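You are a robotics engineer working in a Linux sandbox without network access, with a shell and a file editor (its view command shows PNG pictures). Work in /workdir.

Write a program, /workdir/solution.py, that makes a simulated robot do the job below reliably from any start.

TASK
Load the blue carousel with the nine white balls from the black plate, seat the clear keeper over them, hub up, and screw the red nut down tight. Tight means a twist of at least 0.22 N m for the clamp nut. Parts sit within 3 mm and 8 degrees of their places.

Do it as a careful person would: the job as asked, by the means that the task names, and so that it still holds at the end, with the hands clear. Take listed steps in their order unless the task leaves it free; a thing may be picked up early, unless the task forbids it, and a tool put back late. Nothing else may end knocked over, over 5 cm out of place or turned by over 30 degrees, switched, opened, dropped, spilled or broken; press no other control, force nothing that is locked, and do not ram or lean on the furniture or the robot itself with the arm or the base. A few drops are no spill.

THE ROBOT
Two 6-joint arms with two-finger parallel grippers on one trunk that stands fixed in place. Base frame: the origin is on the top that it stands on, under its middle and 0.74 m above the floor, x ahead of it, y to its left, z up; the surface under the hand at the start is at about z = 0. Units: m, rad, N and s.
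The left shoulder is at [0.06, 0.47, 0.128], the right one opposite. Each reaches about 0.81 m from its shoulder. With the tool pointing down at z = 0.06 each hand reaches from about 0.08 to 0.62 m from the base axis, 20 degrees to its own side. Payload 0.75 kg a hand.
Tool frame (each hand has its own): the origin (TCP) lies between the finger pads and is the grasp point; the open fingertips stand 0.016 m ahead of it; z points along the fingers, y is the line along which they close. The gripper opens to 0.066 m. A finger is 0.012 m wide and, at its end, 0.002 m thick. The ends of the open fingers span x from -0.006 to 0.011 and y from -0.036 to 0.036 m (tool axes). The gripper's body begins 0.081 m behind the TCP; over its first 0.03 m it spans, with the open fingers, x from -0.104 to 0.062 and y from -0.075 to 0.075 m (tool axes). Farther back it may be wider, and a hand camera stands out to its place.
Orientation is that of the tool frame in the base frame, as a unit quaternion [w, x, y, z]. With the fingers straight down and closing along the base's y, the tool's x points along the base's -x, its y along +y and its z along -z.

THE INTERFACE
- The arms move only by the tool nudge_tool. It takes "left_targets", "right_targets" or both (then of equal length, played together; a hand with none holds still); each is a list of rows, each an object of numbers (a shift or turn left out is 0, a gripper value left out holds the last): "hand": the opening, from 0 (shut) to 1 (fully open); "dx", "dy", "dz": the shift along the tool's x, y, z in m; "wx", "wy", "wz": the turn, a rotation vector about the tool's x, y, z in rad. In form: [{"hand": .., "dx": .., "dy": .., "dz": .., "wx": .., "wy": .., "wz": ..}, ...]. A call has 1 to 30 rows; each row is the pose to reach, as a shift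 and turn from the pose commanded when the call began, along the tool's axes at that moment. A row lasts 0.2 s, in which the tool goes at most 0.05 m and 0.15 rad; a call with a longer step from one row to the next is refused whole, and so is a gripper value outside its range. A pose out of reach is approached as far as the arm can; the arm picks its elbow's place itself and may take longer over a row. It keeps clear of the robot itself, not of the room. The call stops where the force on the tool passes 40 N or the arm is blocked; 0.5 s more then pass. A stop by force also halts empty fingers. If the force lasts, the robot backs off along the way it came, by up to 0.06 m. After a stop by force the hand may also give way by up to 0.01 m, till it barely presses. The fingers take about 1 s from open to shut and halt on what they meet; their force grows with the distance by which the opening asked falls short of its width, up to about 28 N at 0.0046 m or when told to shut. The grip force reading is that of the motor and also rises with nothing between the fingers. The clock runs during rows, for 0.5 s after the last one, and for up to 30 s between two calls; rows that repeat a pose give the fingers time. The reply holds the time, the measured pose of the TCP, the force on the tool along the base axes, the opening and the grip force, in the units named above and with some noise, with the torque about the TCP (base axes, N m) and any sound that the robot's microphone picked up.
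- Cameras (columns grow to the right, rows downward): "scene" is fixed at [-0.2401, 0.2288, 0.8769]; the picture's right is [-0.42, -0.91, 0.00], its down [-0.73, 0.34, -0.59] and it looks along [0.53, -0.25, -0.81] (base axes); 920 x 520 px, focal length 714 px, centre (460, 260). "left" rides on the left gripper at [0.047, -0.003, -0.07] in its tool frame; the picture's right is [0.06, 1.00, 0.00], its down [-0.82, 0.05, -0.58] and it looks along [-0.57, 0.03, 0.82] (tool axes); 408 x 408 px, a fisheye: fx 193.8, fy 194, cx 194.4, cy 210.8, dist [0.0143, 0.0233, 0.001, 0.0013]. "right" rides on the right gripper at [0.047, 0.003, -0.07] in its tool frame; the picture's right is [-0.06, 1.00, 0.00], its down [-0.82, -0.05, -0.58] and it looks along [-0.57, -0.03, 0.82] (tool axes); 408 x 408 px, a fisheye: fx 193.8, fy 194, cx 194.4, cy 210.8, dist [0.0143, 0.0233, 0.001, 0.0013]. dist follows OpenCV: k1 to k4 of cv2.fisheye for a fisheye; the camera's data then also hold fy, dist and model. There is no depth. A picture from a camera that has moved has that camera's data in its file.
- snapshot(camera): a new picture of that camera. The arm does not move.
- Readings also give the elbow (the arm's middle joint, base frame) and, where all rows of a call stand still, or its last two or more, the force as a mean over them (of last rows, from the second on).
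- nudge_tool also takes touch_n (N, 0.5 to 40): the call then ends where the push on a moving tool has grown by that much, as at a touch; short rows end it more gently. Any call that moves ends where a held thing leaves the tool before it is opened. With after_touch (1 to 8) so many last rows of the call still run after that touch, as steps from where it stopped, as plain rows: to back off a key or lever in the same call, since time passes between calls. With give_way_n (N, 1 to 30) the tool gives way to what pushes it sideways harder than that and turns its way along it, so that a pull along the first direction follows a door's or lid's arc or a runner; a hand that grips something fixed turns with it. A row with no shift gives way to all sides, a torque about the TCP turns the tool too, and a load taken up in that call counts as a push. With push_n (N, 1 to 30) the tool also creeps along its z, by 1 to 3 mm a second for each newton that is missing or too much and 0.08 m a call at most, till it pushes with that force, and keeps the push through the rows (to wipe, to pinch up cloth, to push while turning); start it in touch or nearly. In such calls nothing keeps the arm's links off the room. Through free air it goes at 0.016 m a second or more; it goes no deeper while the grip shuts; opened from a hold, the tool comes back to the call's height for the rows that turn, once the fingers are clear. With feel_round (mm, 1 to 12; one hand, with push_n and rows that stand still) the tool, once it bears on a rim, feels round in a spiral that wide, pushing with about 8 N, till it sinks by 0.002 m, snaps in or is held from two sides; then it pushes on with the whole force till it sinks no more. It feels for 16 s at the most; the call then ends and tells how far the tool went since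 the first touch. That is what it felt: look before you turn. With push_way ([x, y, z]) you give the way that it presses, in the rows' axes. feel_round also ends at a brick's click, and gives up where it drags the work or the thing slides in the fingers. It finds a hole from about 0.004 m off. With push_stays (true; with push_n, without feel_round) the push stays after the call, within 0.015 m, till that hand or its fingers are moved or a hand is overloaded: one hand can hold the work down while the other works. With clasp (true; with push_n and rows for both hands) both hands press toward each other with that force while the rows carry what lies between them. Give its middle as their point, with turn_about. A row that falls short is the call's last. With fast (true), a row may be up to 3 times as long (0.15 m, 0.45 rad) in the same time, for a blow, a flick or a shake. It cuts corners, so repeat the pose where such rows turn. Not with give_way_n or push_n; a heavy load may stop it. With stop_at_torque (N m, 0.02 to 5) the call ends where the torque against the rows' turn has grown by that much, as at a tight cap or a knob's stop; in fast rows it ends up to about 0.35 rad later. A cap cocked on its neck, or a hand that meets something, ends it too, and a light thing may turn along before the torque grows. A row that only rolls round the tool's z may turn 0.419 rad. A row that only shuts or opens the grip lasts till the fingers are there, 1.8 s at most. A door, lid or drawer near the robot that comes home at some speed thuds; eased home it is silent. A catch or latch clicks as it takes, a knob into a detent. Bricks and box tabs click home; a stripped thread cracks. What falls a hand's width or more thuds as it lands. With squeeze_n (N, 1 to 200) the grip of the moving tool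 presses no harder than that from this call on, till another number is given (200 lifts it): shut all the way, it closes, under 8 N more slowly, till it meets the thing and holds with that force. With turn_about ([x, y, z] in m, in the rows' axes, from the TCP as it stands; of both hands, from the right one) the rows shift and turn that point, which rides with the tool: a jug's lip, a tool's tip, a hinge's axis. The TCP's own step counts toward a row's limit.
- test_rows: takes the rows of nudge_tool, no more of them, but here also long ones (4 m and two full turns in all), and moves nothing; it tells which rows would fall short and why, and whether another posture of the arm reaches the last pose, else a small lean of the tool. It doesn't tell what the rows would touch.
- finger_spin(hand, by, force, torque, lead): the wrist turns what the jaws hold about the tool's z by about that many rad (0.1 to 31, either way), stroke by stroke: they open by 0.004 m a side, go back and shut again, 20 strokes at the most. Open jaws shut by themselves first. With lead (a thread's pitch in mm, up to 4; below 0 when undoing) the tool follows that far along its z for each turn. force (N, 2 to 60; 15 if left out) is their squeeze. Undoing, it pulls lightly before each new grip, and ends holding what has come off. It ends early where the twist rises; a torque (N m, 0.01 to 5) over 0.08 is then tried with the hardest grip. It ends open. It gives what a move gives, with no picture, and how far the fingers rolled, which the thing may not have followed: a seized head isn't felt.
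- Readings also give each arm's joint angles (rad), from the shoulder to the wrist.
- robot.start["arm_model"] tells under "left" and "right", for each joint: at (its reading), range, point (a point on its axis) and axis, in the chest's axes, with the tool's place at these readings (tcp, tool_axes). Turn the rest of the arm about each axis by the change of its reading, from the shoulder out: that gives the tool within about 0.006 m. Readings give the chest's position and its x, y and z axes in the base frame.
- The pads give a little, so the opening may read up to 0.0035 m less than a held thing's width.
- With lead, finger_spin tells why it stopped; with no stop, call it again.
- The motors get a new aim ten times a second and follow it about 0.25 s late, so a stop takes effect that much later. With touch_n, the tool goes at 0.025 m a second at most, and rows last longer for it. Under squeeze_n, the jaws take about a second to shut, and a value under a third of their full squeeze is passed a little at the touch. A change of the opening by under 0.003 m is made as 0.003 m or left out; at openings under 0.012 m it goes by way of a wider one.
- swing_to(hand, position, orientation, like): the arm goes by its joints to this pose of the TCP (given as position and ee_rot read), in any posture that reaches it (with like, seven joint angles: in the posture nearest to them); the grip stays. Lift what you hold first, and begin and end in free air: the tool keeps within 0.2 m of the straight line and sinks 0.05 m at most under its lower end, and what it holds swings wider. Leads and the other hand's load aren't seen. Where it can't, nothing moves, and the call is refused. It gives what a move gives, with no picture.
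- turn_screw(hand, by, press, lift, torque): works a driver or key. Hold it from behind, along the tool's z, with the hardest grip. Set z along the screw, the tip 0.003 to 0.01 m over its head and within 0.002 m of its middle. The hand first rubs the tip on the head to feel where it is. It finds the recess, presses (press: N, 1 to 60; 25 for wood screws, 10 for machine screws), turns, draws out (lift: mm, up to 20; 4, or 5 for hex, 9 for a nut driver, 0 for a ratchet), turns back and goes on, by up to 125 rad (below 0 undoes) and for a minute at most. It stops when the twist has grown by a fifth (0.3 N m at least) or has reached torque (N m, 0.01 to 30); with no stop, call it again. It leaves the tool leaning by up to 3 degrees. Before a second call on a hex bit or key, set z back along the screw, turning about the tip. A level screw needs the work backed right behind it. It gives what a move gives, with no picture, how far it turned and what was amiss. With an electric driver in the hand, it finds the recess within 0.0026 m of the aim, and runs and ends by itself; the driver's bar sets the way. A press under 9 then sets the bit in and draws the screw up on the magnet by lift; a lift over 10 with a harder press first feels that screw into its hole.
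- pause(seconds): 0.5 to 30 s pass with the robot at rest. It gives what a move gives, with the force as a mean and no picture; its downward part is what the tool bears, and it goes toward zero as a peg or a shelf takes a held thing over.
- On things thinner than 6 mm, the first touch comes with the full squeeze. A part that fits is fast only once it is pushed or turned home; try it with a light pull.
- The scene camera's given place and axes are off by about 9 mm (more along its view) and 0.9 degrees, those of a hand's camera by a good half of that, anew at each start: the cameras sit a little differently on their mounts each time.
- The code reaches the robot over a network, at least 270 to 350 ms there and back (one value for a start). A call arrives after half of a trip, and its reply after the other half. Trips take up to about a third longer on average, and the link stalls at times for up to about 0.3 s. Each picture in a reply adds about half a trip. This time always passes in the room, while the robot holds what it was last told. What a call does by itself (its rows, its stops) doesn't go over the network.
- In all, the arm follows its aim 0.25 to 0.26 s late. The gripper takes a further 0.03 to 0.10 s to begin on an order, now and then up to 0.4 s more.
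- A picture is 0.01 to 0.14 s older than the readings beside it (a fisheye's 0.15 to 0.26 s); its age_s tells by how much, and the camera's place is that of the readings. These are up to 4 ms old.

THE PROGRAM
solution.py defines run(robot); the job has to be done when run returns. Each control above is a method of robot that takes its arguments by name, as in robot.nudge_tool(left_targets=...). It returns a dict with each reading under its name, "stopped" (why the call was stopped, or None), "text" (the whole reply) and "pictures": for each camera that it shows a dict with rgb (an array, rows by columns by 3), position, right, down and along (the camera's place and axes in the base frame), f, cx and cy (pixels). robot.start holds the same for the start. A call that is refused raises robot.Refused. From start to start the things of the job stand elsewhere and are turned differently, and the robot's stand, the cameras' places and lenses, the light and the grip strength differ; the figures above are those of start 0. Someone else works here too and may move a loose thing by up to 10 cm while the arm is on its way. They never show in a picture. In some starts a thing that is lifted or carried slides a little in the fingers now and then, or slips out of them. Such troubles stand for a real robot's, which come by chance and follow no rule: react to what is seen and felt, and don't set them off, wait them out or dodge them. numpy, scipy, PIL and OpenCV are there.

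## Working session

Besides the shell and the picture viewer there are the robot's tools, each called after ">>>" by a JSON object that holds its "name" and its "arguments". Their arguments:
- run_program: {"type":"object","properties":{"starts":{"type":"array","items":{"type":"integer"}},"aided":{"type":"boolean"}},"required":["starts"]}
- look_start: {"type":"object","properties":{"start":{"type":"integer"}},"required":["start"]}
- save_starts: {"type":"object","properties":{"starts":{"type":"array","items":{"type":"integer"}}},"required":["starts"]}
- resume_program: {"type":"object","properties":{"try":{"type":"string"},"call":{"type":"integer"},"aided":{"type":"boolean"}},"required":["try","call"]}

Start 0 reads:
time_s: 0.0
left_position: [0.3219, 0.2674, 0.2995]
left_ee_rot: [-0.005, 0.002, 1.0, 0.005]
left_contact_force: [-0.3, 0.6, 0.4]
left_wrist_torque: [-0.02, 0.01, 0.0]
left_gripper_width: 0.0661
left_grasp_force: 0.0
left_joint angles: [0.658, -0.059, 0.0, 1.401, -0.002, 1.815, 0.654]
left_elbow: [0.0929, 0.445, 0.4311]
right_position: [0.3495, -0.0538, 0.2292]
right_ee_rot: [-0.005, -0.001, 1.0, -0.008]
right_contact_force: [1.6, 2.5, 1.4]
right_wrist_torque: [-0.06, 0.08, -0.02]
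right_gripper_width: 0.0661
right_grasp_force: 0.0
right_joint angles: [0.963, 0.637, 0.0, 0.611, 0.0, 1.913, 0.96]
right_elbow: [0.1889, -0.2839, 0.334]
chest position: [-0.0002, -0.0, 0.128]
chest axes: [[1.0, -0.0004, 0.0], [0.0004, 1.0, 0.0], [0.0, 0.0, 1.0]]
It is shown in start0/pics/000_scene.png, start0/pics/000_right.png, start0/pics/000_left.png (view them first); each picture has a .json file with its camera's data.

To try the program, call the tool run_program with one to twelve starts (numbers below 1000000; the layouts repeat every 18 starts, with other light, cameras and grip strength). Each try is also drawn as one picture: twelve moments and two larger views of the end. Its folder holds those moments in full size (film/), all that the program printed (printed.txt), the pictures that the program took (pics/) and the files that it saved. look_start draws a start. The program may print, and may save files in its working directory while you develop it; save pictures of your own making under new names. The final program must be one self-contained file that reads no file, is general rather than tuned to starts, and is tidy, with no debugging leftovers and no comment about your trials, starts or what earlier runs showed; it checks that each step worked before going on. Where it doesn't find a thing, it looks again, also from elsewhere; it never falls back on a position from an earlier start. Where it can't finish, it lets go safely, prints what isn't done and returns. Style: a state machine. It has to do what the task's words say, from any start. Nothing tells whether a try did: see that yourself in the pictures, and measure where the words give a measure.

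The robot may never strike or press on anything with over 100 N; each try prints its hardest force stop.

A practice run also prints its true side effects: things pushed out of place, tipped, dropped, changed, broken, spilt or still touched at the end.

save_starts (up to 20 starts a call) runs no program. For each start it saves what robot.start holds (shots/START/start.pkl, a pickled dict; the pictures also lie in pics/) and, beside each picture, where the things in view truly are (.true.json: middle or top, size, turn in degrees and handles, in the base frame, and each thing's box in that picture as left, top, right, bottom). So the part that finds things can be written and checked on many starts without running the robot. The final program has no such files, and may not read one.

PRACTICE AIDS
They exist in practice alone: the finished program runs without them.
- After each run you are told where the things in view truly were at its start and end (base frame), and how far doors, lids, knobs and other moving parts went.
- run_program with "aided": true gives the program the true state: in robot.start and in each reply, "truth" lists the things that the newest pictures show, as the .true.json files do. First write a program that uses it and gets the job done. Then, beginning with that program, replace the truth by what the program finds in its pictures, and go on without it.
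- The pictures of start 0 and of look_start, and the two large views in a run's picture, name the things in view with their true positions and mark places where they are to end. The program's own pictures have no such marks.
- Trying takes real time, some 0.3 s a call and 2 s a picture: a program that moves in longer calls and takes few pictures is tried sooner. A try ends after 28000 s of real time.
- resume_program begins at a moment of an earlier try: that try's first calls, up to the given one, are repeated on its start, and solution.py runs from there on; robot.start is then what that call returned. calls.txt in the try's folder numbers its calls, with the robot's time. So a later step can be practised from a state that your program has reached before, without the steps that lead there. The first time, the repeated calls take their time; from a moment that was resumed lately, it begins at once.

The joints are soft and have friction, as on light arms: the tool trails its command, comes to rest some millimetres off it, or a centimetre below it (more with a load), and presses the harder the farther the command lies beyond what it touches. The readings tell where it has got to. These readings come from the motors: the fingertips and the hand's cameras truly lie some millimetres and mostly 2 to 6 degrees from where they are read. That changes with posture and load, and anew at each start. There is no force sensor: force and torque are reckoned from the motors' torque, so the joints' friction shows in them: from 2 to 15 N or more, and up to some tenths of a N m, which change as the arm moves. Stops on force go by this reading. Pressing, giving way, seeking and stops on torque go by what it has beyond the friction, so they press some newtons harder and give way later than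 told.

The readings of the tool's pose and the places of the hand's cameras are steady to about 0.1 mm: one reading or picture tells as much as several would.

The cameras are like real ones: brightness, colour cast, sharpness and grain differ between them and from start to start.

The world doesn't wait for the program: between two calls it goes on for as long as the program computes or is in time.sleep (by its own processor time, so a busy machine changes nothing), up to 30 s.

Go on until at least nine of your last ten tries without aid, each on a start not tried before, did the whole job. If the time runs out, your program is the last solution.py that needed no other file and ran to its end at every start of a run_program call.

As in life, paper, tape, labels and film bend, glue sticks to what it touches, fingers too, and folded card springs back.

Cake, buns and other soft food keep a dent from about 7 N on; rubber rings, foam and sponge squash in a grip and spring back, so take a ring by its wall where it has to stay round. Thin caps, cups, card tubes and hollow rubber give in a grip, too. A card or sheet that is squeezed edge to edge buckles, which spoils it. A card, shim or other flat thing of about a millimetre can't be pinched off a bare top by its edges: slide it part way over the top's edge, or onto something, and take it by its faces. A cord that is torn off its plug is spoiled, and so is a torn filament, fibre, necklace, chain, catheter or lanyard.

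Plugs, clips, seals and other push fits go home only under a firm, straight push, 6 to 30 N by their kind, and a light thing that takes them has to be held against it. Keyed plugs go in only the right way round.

```bash
cd /workdir; ls -laR . | head -50; for f in start0/pics/*.json; do echo $f; cat $f; echo; done; nproc; free -g; python3 -V; pip list 2>/dev/null
```

```text
.:
total 16
drwxr-xr-x  4 agent agent 4096 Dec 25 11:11 .
drwxr-xr-x 22 root  root  4096 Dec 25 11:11 ..
drwxr-xr-x  2 agent agent 4096 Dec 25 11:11 pics
drwxr-xr-x  3 agent agent 4096 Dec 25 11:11 start0

./pics:
total 8
drwxr-xr-x 2 agent agent 4096 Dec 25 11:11 .
drwxr-xr-x 4 agent agent 4096 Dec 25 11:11 ..

./start0:
total 12
drwxr-xr-x 3 agent agent 4096 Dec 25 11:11 .
drwxr-xr-x 4 agent agent 4096 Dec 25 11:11 ..
drwxr-xr-x 2 agent agent 4096 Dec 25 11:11 pics

./start0/pics:
total 1056
drwxr-xr-x 2 agent agent   4096 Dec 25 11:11 .
drwxr-xr-x 3 agent agent   4096 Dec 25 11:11 ..
-rw-r--r-- 1 agent agent    271 Jan  1  1970 000_left.json
-rw-r--r-- 1 agent agent 264283 Jan  1  1970 000_left.png
-rw-r--r-- 1 agent agent    275 Jan  1  1970 000_right.json
-rw-r--r-- 1 agent agent 214029 Jan  1  1970 000_right.png
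-rw-r--r-- 1 agent agent    200 Jan  1  1970 000_scene.json
-rw-r--r-- 1 agent agent 574490 Jan  1  1970 000_scene.png
start0/pics/000_left.json
{"position": [0.2762, 0.2637, 0.3694], "right": [-0.0561, 0.9983, 0.0121], "down": [0.823, 0.0394, 0.5666], "along": [0.5653, 0.0417, -0.8238], "f": 193.8, "cx": 194.4, "cy": 210.8, "fy": 194.0, "dist": [0.0143, 0.0233, 0.001, 0.0013], "model": "fisheye", "age_s": 0.219}
start0/pics/000_right.json
{"position": [0.3027, -0.0512, 0.3011], "right": [0.0582, 0.9982, -0.0143], "down": [0.8227, -0.0399, 0.5671], "along": [0.5655, -0.0448, -0.8236], "f": 193.8, "cx": 194.4, "cy": 210.8, "fy": 194.0, "dist": [0.0143, 0.0233, 0.001, 0.0013], "model": "fisheye", "age_s": 0.225}
start0/pics/000_scene.json
{"position": [-0.2401, 0.2288, 0.8769], "right": [-0.4209, -0.9071, 0.0], "down": [-0.7343, 0.3407, -0.5871], "along": [0.5326, -0.2471, -0.8095], "f": 714.3, "cx": 460.0, "cy": 260.0, "age_s": 0.052}
2
               total        used        free      shared  buff/cache   available
Mem:               3           0           3           0           0           3
Swap:              0           0           0
Python 3.13.15
```

View /workdir/start0/pics/000_scene.png

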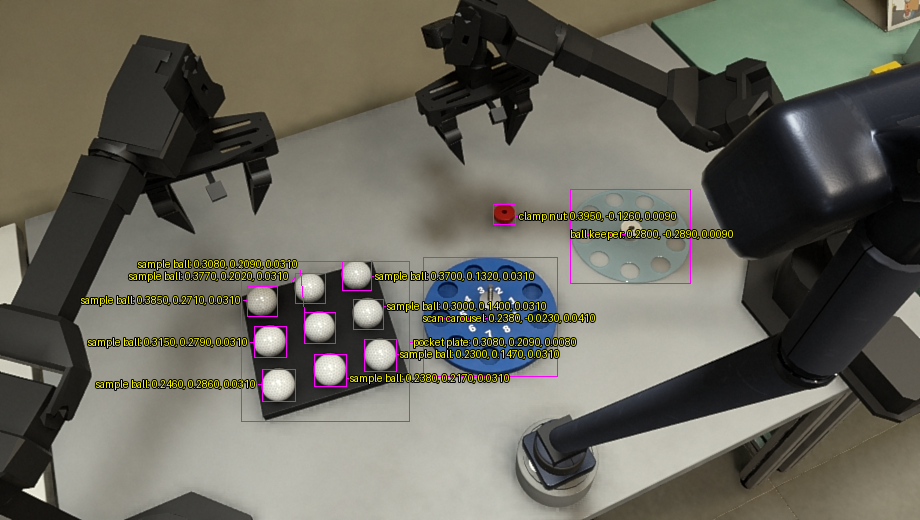

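View /workdir/start0/pics/000_right.png

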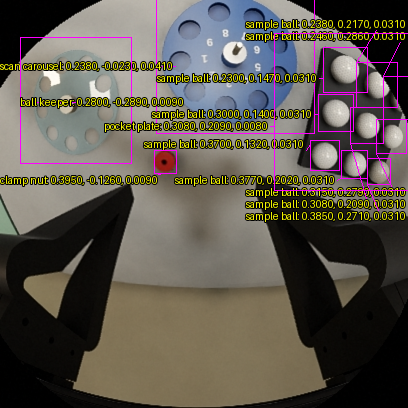

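View /workdir/start0/pics/000_left.png

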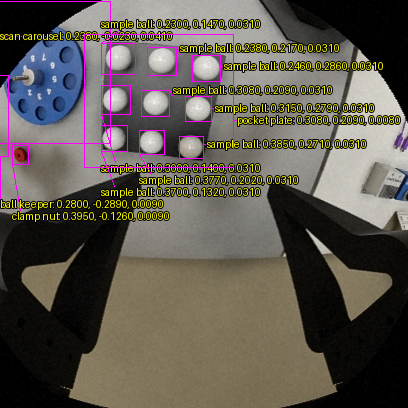

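>>> {"name": "save_starts", "arguments": {"starts": [0,1,2,3,4,5,6,7,8,9,10,11,12,13,14,15,16,17]}}

```text
shots/0: start.pkl, pics/000_scene.true.json, pics/000_right.true.json, pics/000_left.true.json
shots/1: start.pkl, pics/000_scene.true.json, pics/000_right.true.json, pics/000_left.true.json
shots/2: start.pkl, pics/000_scene.true.json, pics/000_right.true.json, pics/000_left.true.json
shots/3: start.pkl, pics/000_scene.true.json, pics/000_right.true.json, pics/000_left.true.json
shots/4: start.pkl, pics/000_scene.true.json, pics/000_right.true.json, pics/000_left.true.json
shots/5: start.pkl, pics/000_scene.true.json, pics/000_right.true.json, pics/000_left.true.json
shots/6: start.pkl, pics/000_scene.true.json, pics/000_right.true.json, pics/000_left.true.json
shots/7: start.pkl, pics/000_scene.true.json, pics/000_right.true.json, pics/000_left.true.json
shots/8: start.pkl, pics/000_scene.true.json, pics/000_right.true.json, pics/000_left.true.json
shots/9: start.pkl, pics/000_scene.true.json, pics/000_right.true.json, pics/000_left.true.json
shots/10: start.pkl, pics/000_scene.true.json, pics/000_right.true.json, pics/000_left.true.json
shots/11: start.pkl, pics/000_scene.true.json, pics/000_right.true.json, pics/000_left.true.json
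shots/12: start.pkl, pics/000_scene.true.json, pics/000_right.true.json, pics/000_left.true.json
shots/13: start.pkl, pics/000_scene.true.json, pics/000_right.true.json, pics/000_left.true.json
shots/14: start.pkl, pics/000_scene.true.json, pics/000_right.true.json, pics/000_left.true.json
shots/15: start.pkl, pics/000_scene.true.json, pics/000_right.true.json, pics/000_left.true.json
shots/16: start.pkl, pics/000_scene.true.json, pics/000_right.true.json, pics/000_left.true.json
shots/17: start.pkl, pics/000_scene.true.json, pics/000_right.true.json, pics/000_left.true.json
```

```bash
cd /workdir; ls -R shots/0; cat shots/0/pics/000_scene.true.json; echo; python3 -c "
import pickle,numpy as np
s=pickle.load(open('shots/0/start.pkl','rb'))
for k,v in s.items():
    if k=='pictures':
        for c,p in v.items():
            print(c,{a:(b if a!='rgb' else b.shape) for a,b in p.items()})
    else: print(k,v)
import cv2,scipy;print(cv2.__version__,scipy.__version__,np.__version__)
"
```

```text
shots/0:
pics
start.pkl

shots/0/pics:
000_left.json
000_left.png
000_left.true.json
000_right.json
000_right.png
000_right.true.json
000_scene.json
000_scene.png
000_scene.true.json
{"time_s": 0.0, "things": [{"name": "scan carousel", "centre": [0.238, -0.023, 0.041], "size": [0.193, 0.194, 0.082], "yaw": -86.0, "tilt": 0, "foot_top_z": [0.0, 0.082], "box": [423, 257, 557, 376]}, {"name": "sample ball", "centre": [0.246, 0.286, 0.031], "size": [0.043, 0.043, 0.043], "yaw": -96.0, "tilt": 0, "foot_top_z": [0.009, 0.052], "box": [262, 369, 295, 401]}, {"name": "sample ball", "centre": [0.238, 0.217, 0.031], "size": [0.043, 0.043, 0.043], "yaw": -96.0, "tilt": 0, "foot_top_z": [0.009, 0.052], "box": [314, 354, 346, 386]}, {"name": "sample ball", "centre": [0.23, 0.147, 0.031], "size":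 [0.043, 0.043, 0.043], "yaw": -96.0, "tilt": 0, "foot_top_z": [0.009, 0.052], "box": [364, 339, 396, 371]}, {"name": "sample ball", "centre": [0.315, 0.279, 0.031], "size": [0.043, 0.043, 0.043], "yaw": -96.0, "tilt": 0, "foot_top_z": [0.009, 0.052], "box": [254, 326, 286, 357]}, {"name": "sample ball", "centre": [0.308, 0.209, 0.031], "size": [0.043, 0.043, 0.043], "yaw": -96.0, "tilt": 0, "foot_top_z": [0.009, 0.052], "box": [304, 312, 335, 343]}, {"name": "sample ball", "centre": [0.3, 0.14, 0.031], "size": [0.043, 0.043, 0.043], "yaw": -96.0, "tilt": 0, "foot_top_z": [0.009, 0.052], "box": [353, 299, 383, 329]}, {"name": "sample ball", "centre": [0.385, 0.271, 0.031], "size": [0.043, 0.043, 0.043], "yaw": -96.0, "tilt": 0, "foot_top_z": [0.009, 0.052], "box": [247, 286, 277, 316]}, {"name": "sample ball", "centre": [0.377, 0.202, 0.031], "size": [0.043, 0.043, 0.043], "yaw": -96.0, "tilt": 0, "foot_top_z": [0.009, 0.052], "box": [295, 273, 325, 303]}, {"name": "sample ball", "centre": [0.37, 0.132, 0.031], "size": [0.043, 0.043, 0.043], "yaw": -96.0, "tilt": 0, "foot_top_z": [0.009, 0.052], "box": [342, 261, 371, 290]}, {"name": "ball keeper", "centre": [0.28, -0.289, 0.009], "size": [0.185, 0.186, 0.018], "yaw": -52.0, "tilt": 0, "foot_top_z": [0.0, 0.018], "box": [570, 189, 690, 283]}, {"name": "clamp nut", "centre": [0.395, -0.126, 0.009], "size": [0.034, 0.034, 0.017], "yaw": -157.0, "tilt": 0, "foot_top_z": [0.0, 0.017], "box": [493, 204, 515, 224]}, {"name": "pocket plate", "centre": [0.308, 0.209, 0.008], "size": [0.2, 0.2, 0.016], "yaw": -96.0, "tilt": 0, "foot_top_z": [0.0, 0.016], "box": [241, 261, 409, 421]}]}
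stopped None
text time_s: 0.0
left_position: [0.3219, 0.2674, 0.2995]
left_ee_rot: [-0.005, 0.002, 1.0, 0.005]
left_contact_force: [-0.3, 0.6, 0.4]
left_wrist_torque: [-0.02, 0.01, 0.0]
left_gripper_width: 0.0661
left_grasp_force: 0.0
left_joint angles: [0.658, -0.059, 0.0, 1.401, -0.002, 1.815, 0.654]
left_elbow: [0.0929, 0.445, 0.4311]
right_position: [0.3495, -0.0538, 0.2292]
right_ee_rot: [-0.005, -0.001, 1.0, -0.008]
right_contact_force: [1.6, 2.5, 1.4]
right_wrist_torque: [-0.06, 0.08, -0.02]
right_gripper_width: 0.0661
right_grasp_force: 0.0
right_joint angles: [0.963, 0.637, 0.0, 0.611, 0.0, 1.913, 0.96]
right_elbow: [0.1889, -0.2839, 0.334]
chest position: [-0.0002, -0.0, 0.128]
chest axes: [[1.0, -0.0004, 0.0], [0.0004, 1.0, 0.0], [0.0, 0.0, 1.0]]
time_s 0.0
left_position [0.3219, 0.2674, 0.2995]
left_ee_rot [-0.005, 0.002, 1.0, 0.005]
left_contact_force [-0.3, 0.6, 0.4]
left_wrist_torque [-0.02, 0.01, 0.0]
left_gripper_width 0.0661
left_grasp_force 0.0
left_joint angles [0.658, -0.059, 0.0, 1.401, -0.002, 1.815, 0.654]
left_elbow [0.0929, 0.445, 0.4311]
right_position [0.3495, -0.0538, 0.2292]
right_ee_rot [-0.005, -0.001, 1.0, -0.008]
right_contact_force [1.6, 2.5, 1.4]
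right_wrist_torque [-0.06, 0.08, -0.02]
right_gripper_width 0.0661
right_grasp_force 0.0
right_joint angles [0.963, 0.637, 0.0, 0.611, 0.0, 1.913, 0.96]
right_elbow [0.1889, -0.2839, 0.334]
chest position [-0.0002, -0.0, 0.128]
chest axes [[1.0, -0.0004, 0.0], [0.0004, 1.0, 0.0], [0.0, 0.0, 1.0]]
scene {'position': array([-0.2401,  0.2288,  0.8769]), 'right': array([-0.4209, -0.9071,  0.    ]), 'down': array([-0.7343,  0.3407, -0.5871]), 'along': array([ 0.5326, -0.2471, -0.8095]), 'f': 714.3, 'cx': 460.0, 'cy': 260.0, 'age_s': 0.052, 'rgb': (520, 920, 3)}
right {'position': array([ 0.3027, -0.0512,  0.3011]), 'right': array([ 0.0582,  0.9982, -0.0143]), 'down': array([ 0.8227, -0.0399,  0.5671]), 'along': array([ 0.5655, -0.0448, -0.8236]), 'f': 193.8, 'cx': 194.4, 'cy': 210.8, 'fy': 194.0, 'dist': array([0.0143, 0.0233, 0.001 , 0.0013]), 'model': 'fisheye', 'age_s': 0.225, 'rgb': (408, 408, 3)}
left {'position': array([0.2762, 0.2637, 0.3694]), 'right': array([-0.0561,  0.9983,  0.0121]), 'down': array([0.823 , 0.0394, 0.5666]), 'along': array([ 0.5653,  0.0417, -0.8238]), 'f': 193.8, 'cx': 194.4, 'cy': 210.8, 'fy': 194.0, 'dist': array([0.0143, 0.0233, 0.001 , 0.0013]), 'model': 'fisheye', 'age_s': 0.219, 'rgb': (408, 408, 3)}
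arm_model {'left': {'at': [0.65869, -0.05969, 0.0, 1.40063, -0.00105, 1.81497, 0.65502], 'range': [[-3.05433, 3.05433], [-1.81514, 1.22173], [0.0, 0.0], [0.03491, 3.10669], [-3.05433, 3.05433], [-1.8326, 2.19911], [-3.05433, 3.05433]], 'point': [[0.06, 0.47, -0.048], [0.06, 0.47, 0.0], [0.06, 0.47, 0.0], [0.0928, 0.4446, 0.3031], [0.2468, 0.3254, 0.3486], [0.3238, 0.2658, 0.3714], [0.3227, 0.2668, 0.2667]], 'axis': [[0.0, 0.0, -1.0], [0.6121, 0.7908, 0.0], [0.0, 0.0, 0.0], [0.6121, 0.7908, 0.0], [-0.77, 0.596, -0.2279], [0.6119, 0.7909, 0.0011], [0.0107, -0.0096, 0.9999]], 'slides': [False, False, False, False, False, False, False], 'tcp': [0.3218, 0.2677, 0.1717], 'tool_axes': [[-0.9999, 0.0026, 0.0099], [0.0027, 1.0, 0.0096], [-0.0099, 0.0096, -0.9999]]}, 'right': {'at': [0.9636, 0.63652, 0.0, 0.61174, -0.00017, 1.91201, 0.95976], 'range': [[-3.05433, 3.05433], [-1.81514, 1.22173], [0.0, 0.0], [0.03491, 3.10669], [-3.05433, 3.05433], [-1.8326, 2.19911], [-3.05433, 3.05433]], 'point': [[0.06, -0.47, -0.048], [0.06, -0.47, 0.0], [0.06, -0.47, 0.0], [0.1891, -0.2842, 0.2059], [0.2973, -0.1284, 0.2693], [0.3514, -0.0505, 0.301], [0.3503, -0.0521, 0.1962]], 'axis': [[0.0, 0.0, 1.0], [-0.8213, 0.5705, 0.0], [0.0, 0.0, 0.0], [-0.8213, 0.5705, 0.0], [0.5411, 0.7789, 0.317], [-0.8212, 0.5706, -0.0002], [-0.0105, -0.0155, -0.9998]], 'slides': [False, False, False, False, False, False, False], 'tcp': [0.3494, -0.0536, 0.1013], 'tool_axes': [[-0.9999, -0.0029, 0.0097], [-0.0031, 0.9999, -0.0155], [-0.0097, -0.0155, -0.9998]]}}
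4.12.0 1.16.1 2.3.5
```

```bash
cd /workdir; python3 -c "
import pickle,json,numpy as np,cv2
ims=[]
for i in range(18):
    s=pickle.load(open(f'shots/{i}/start.pkl','rb'))
    t=json.load(open(f'shots/{i}/pics/000_scene.true.json'))['things']
    print(i,'L',s['left_position'],'R',s['right_position'],s['chest position'],s['pictures']['scene']['position'],s['pictures']['scene']['f'],s['pictures']['left']['f'], s['pictures']['left']['rgb'].shape,s['pictures']['scene']['rgb'].shape)
    for th in t:
        if th['name']!='sample ball': print('    ',th['name'],th['centre'],th['size'],th['yaw'])
    b=[th for th in t if th['name']=='sample ball']
    print('     balls',len(b),b[0]['size'],b[0]['centre'])
    ims.append(s['pictures']['scene']['rgb'])
for k in range(3):
    m=np.vstack([np.hstack([cv2.resize(x,(920,520)) for x in ims[k*6+2*r:k*6+2*r+2]]) for r in range(3)])
    cv2.imwrite(f'pics/m{k}.png',m[:,:,::-1])
"
```

```text
0 L [0.3219, 0.2674, 0.2995] R [0.3495, -0.0538, 0.2292] [-0.0002, -0.0, 0.128] [-0.2401  0.2288  0.8769] 714.3 193.8 (408, 408, 3) (520, 920, 3)
     scan carousel [0.238, -0.023, 0.041] [0.193, 0.194, 0.082] -86.0
     ball keeper [0.28, -0.289, 0.009] [0.185, 0.186, 0.018] -52.0
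     clamp nut [0.395, -0.126, 0.009] [0.034, 0.034, 0.017] -157.0
     pocket plate [0.308, 0.209, 0.008] [0.2, 0.2, 0.016] -96.0
     balls 9 [0.043, 0.043, 0.043] [0.246, 0.286, 0.031]
1 L [0.2934, 0.2986, 0.3166] R [0.3953, -0.4694, 0.2032] [0.0002, -0.0002, 0.128] [ 0.3487 -0.6394  0.8506] 581.7 193.8 (408, 408, 3) (520, 920, 3)
     scan carousel [0.27, -0.01, 0.041] [0.193, 0.194, 0.082] -92.0
     ball keeper [0.237, -0.272, 0.009] [0.185, 0.186, 0.018] -85.0
     clamp nut [0.456, -0.114, 0.009] [0.034, 0.034, 0.017] 165.0
     pocket plate [0.195, 0.235, 0.008] [0.2, 0.2, 0.016] -82.0
     battery pack [0.308, -0.844, 0.014] [0.058, 0.034, 0.028] -4.0
     turntable platter [0.222, -0.828, 0.005] [0.054, 0.054, 0.01] -90.0
     balls 9 [0.043, 0.043, 0.043] [0.115, 0.294, 0.031]
2 L [0.2735, 0.2248, 0.3192] R [0.3399, -0.0942, 0.2297] [0.0, -0.0, 0.128] [-0.2383  0.4668  0.7201] 609.2 193.8 (408, 408, 3) (520, 920, 3)
     scan carousel [0.283, -0.056, 0.041] [0.193, 0.194, 0.082] -87.0
     ball keeper [0.249, -0.351, 0.009] [0.185, 0.186, 0.018] -88.0
     clamp nut [0.334, -0.208, 0.009] [0.034, 0.034, 0.017] -164.0
     pocket plate [0.12, 0.169, 0.008] [0.2, 0.2, 0.016] -94.0
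     balls 9 [0.043, 0.043, 0.043] [0.054, 0.243, 0.031]
3 L [0.3639, 0.2806, 0.231] R [0.2889, -0.0105, 0.2292] [0.0001, 0.0003, 0.128] [-0.2902  0.2428  0.831 ] 714.3 193.8 (408, 408, 3) (520, 920, 3)
     scan carousel [0.234, -0.033, 0.041] [0.193, 0.194, 0.082] -101.0
     ball keeper [0.296, -0.34, 0.009] [0.185, 0.186, 0.018] -109.0
     clamp nut [0.43, -0.123, 0.009] [0.034, 0.034, 0.017] -169.0
     pocket plate [0.261, 0.21, 0.008] [0.2, 0.2, 0.016] -82.0
     balls 9 [0.043, 0.043, 0.043] [0.183, 0.27, 0.031]
4 L [0.2909, 0.3011, 0.2967] R [0.3953, -0.4695, 0.2034] [0.0, 0.0, 0.1281] [-0.3566  0.4886  0.6962] 665.4 193.8 (408, 408, 3) (520, 920, 3)
     scan carousel [0.235, -0.013, 0.041] [0.193, 0.194, 0.082] -90.0
     ball keeper [0.206, -0.288, 0.009] [0.185, 0.186, 0.018] -95.0
     clamp nut [0.433, -0.036, 0.009] [0.034, 0.034, 0.017] 167.0
     pocket plate [0.112, 0.242, 0.008] [0.2, 0.2, 0.016] -58.0
     battery pack [0.258, -0.844, 0.014] [0.058, 0.034, 0.028] -4.0
     balls 9 [0.043, 0.043, 0.043] [0.015, 0.264, 0.031]
5 L [0.3073, 0.1741, 0.2769] R [0.3374, -0.1029, 0.2301] [0.0001, 0.0001, 0.128] [-0.169   0.3411  0.8619] 714.3 193.8 (408, 408, 3) (520, 920, 3)
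     scan carousel [0.214, -0.047, 0.041] [0.193, 0.194, 0.082] -92.0
     ball keeper [0.283, -0.324, 0.009] [0.185, 0.186, 0.018] -99.0
     clamp nut [0.357, -0.151, 0.009] [0.034, 0.034, 0.017] 149.0
     pocket plate [0.288, 0.177, 0.008] [0.2, 0.2, 0.016] -86.0
     balls 9 [0.043, 0.043, 0.043] [0.214, 0.242, 0.031]
6 L [0.3978, 0.4168, 0.2616] R [0.3955, -0.4692, 0.2037] [-0.0, -0.0001, 0.1281] [ 0.5632 -0.4844  0.9161] 714.3 193.8 (408, 408, 3) (520, 920, 3)
     scan carousel [0.285, -0.013, 0.041] [0.193, 0.194, 0.082] -90.0
     ball keeper [0.182, -0.238, 0.009] [0.185, 0.186, 0.018] -98.0
     clamp nut [0.443, -0.049, 0.009] [0.034, 0.034, 0.017] -164.0
     pocket plate [0.154, 0.238, 0.008] [0.2, 0.2, 0.016] -122.0
     battery pack [0.308, -0.844, 0.014] [0.058, 0.034, 0.028] -4.0
     turntable platter [0.222, -0.828, 0.005] [0.054, 0.054, 0.01] -90.0
     balls 9 [0.043, 0.043, 0.043] [0.132, 0.334, 0.031]
7 L [0.3042, 0.3245, 0.3068] R [0.3958, -0.4698, 0.2035] [0.0001, 0.0002, 0.1278] [-0.4115  0.4125  0.7647] 714.3 193.8 (408, 408, 3) (520, 920, 3)
     scan carousel [0.185, -0.013, 0.041] [0.193, 0.194, 0.082] -90.0
     ball keeper [0.113, -0.266, 0.009] [0.185, 0.186, 0.018] -86.0
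     clamp nut [0.356, -0.074, 0.009] [0.034, 0.034, 0.017] 152.0
     pocket plate [0.198, 0.24, 0.008] [0.2, 0.2, 0.016] -123.0
     balls 9 [0.043, 0.043, 0.043] [0.177, 0.337, 0.031]
8 L [0.4039, 0.28, 0.2312] R [0.2857, -0.0414, 0.2566] [-0.0, -0.0001, 0.128] [-0.3414  0.4501  0.6589] 714.3 193.8 (408, 408, 3) (520, 920, 3)
     scan carousel [0.212, -0.039, 0.041] [0.193, 0.194, 0.082] -91.0
     ball keeper [0.267, -0.354, 0.009] [0.185, 0.186, 0.018] -107.0
     clamp nut [0.406, -0.114, 0.009] [0.034, 0.034, 0.017] 168.0
     pocket plate [0.285, 0.215, 0.008] [0.2, 0.2, 0.016] -80.0
     balls 9 [0.043, 0.043, 0.043] [0.204, 0.272, 0.031]
9 L [0.3066, 0.2856, 0.3049] R [0.3955, -0.4695, 0.2033] [0.0, 0.0, 0.1281] [-0.178   0.4745  0.8307] 611.6 193.8 (408, 408, 3) (520, 920, 3)
     scan carousel [0.185, -0.013, 0.041] [0.193, 0.194, 0.082] -90.0
     ball keeper [0.153, -0.276, 0.009] [0.185, 0.186, 0.018] -83.0
     clamp nut [0.374, -0.022, 0.009] [0.034, 0.034, 0.017] 146.0
     pocket plate [0.182, 0.221, 0.008] [0.2, 0.2, 0.016] -76.0
     balls 9 [0.043, 0.043, 0.043] [0.097, 0.272, 0.031]
10 L [0.4194, 0.3203, 0.2309] R [0.2882, -0.0215, 0.2293] [-0.0001, 0.0001, 0.1279] [-0.3348  0.38    0.8279] 714.3 193.8 (408, 408, 3) (520, 920, 3)
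     scan carousel [0.235, -0.055, 0.041] [0.193, 0.194, 0.082] -91.0
     ball keeper [0.183, -0.291, 0.009] [0.185, 0.186, 0.018] -90.0
     clamp nut [0.383, -0.141, 0.009] [0.034, 0.034, 0.017] -166.0
     pocket plate [0.167, 0.197, 0.008] [0.2, 0.2, 0.016] -118.0
     balls 9 [0.043, 0.043, 0.043] [0.139, 0.292, 0.031]
11 L [0.3348, 0.3596, 0.2697] R [0.3953, -0.4693, 0.2034] [0.0002, 0.0001, 0.1281] [-0.0837  0.4096  0.9183] 584.6 193.8 (408, 408, 3) (520, 920, 3)
     scan carousel [0.321, 0.006, 0.041] [0.193, 0.194, 0.082] -89.0
     ball keeper [0.288, -0.295, 0.009] [0.185, 0.186, 0.018] -52.0
     clamp nut [0.47, -0.087, 0.009] [0.034, 0.034, 0.017] 160.0
     pocket plate [0.232, 0.27, 0.008] [0.2, 0.2, 0.016] -108.0
     battery pack [0.308, -0.844, 0.014] [0.058, 0.034, 0.028] -4.0
     turntable platter [0.222, -0.828, 0.005] [0.054, 0.054, 0.01] -90.0
     balls 9 [0.043, 0.043, 0.043] [0.187, 0.359, 0.031]
12 L [0.3286, 0.3853, 0.3388] R [0.3956, -0.4697, 0.2036] [-0.0, -0.0002, 0.1281] [-0.2479  0.2793  0.9202] 714.3 193.8 (408, 408, 3) (520, 920, 3)
     scan carousel [0.191, -0.006, 0.041] [0.193, 0.194, 0.082] -90.0
     ball keeper [0.201, -0.296, 0.009] [0.185, 0.186, 0.018] -71.0
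     clamp nut [0.394, -0.106, 0.009] [0.034, 0.034, 0.017] 170.0
     pocket plate [0.332, 0.257, 0.008] [0.2, 0.2, 0.016] -63.0
     battery pack [0.258, -0.844, 0.014] [0.058, 0.034, 0.028] -4.0
     balls 9 [0.043, 0.043, 0.043] [0.238, 0.288, 0.031]
13 L [0.3603, 0.2105, 0.2308] R [0.3484, -0.0589, 0.2296] [0.0, -0.0001, 0.1279] [-0.4416  0.4998  1.0716] 714.3 193.8 (408, 408, 3) (520, 920, 3)
     scan carousel [0.219, -0.06, 0.041] [0.193, 0.194, 0.082] -89.0
     ball keeper [0.213, -0.32, 0.009] [0.185, 0.186, 0.018] -98.0
     clamp nut [0.367, -0.21, 0.009] [0.034, 0.034, 0.017] 177.0
     pocket plate [0.248, 0.196, 0.008] [0.2, 0.2, 0.016] -99.0
     balls 9 [0.043, 0.043, 0.043] [0.19, 0.276, 0.031]
14 L [0.3159, 0.2742, 0.275] R [0.2882, -0.0103, 0.2296] [0.0001, 0.0001, 0.1279] [-0.7671  0.4     0.8816] 714.3 193.8 (408, 408, 3) (520, 920, 3)
     scan carousel [0.176, 0.005, 0.041] [0.193, 0.194, 0.082] -89.0
     ball keeper [0.067, -0.256, 0.009] [0.185, 0.186, 0.018] -102.0
     clamp nut [0.315, -0.15, 0.009] [0.034, 0.034, 0.017] -171.0
     pocket plate [0.269, 0.23, 0.008] [0.2, 0.2, 0.016] -94.0
     balls 9 [0.043, 0.043, 0.043] [0.204, 0.304, 0.031]
15 L [0.2608, 0.3871, 0.3326] R [0.3952, -0.4698, 0.2033] [-0.0001, 0.0, 0.1281] [-0.5193  0.3316  1.1533] 714.3 193.8 (408, 408, 3) (520, 920, 3)
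     scan carousel [0.238, 0.0, 0.041] [0.193, 0.194, 0.082] -97.0
     ball keeper [0.194, -0.255, 0.009] [0.185, 0.186, 0.018] -110.0
     clamp nut [0.443, -0.058, 0.009] [0.034, 0.034, 0.017] -159.0
     pocket plate [0.246, 0.266, 0.008] [0.2, 0.2, 0.016] -114.0
     battery pack [0.308, -0.844, 0.014] [0.058, 0.034, 0.028] -4.0
     turntable platter [0.222, -0.828, 0.005] [0.054, 0.054, 0.01] -90.0
     balls 9 [0.043, 0.043, 0.043] [0.211, 0.359, 0.031]
16 L [0.2674, 0.3226, 0.3559] R [0.3953, -0.4697, 0.2032] [-0.0, -0.0003, 0.1279] [ 0.2973 -0.5746  0.9473] 658.9 193.8 (408, 408, 3) (520, 920, 3)
     scan carousel [0.245, 0.063, 0.041] [0.193, 0.194, 0.082] -88.0
     ball keeper [0.15, -0.243, 0.009] [0.185, 0.186, 0.018] -50.0
     clamp nut [0.27, -0.074, 0.009] [0.034, 0.034, 0.017] 165.0
     pocket plate [0.305, 0.314, 0.008] [0.2, 0.2, 0.016] -80.0
     battery pack [0.258, -0.794, 0.014] [0.058, 0.034, 0.028] -4.0
     turntable platter [0.172, -0.778, 0.005] [0.054, 0.054, 0.01] -90.0
     laser head [0.33, -0.856, 0.017] [0.071, 0.034, 0.034] -90.0
     balls 9 [0.043, 0.043, 0.043] [0.224, 0.37, 0.031]
17 L [0.2959, 0.1938, 0.2923] R [0.3496, -0.0504, 0.2293] [-0.0001, -0.0, 0.1282] [-0.4045  0.3841  0.6306] 714.3 193.8 (408, 408, 3) (520, 920, 3)
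     scan carousel [0.222, -0.05, 0.041] [0.193, 0.194, 0.082] -88.0
     ball keeper [0.209, -0.299, 0.009] [0.185, 0.186, 0.018] -86.0
     clamp nut [0.366, -0.076, 0.009] [0.034, 0.034, 0.017] 156.0
     pocket plate [0.181, 0.18, 0.008] [0.2, 0.2, 0.016] -83.0
     balls 9 [0.043, 0.043, 0.043] [0.103, 0.241, 0.031]
```

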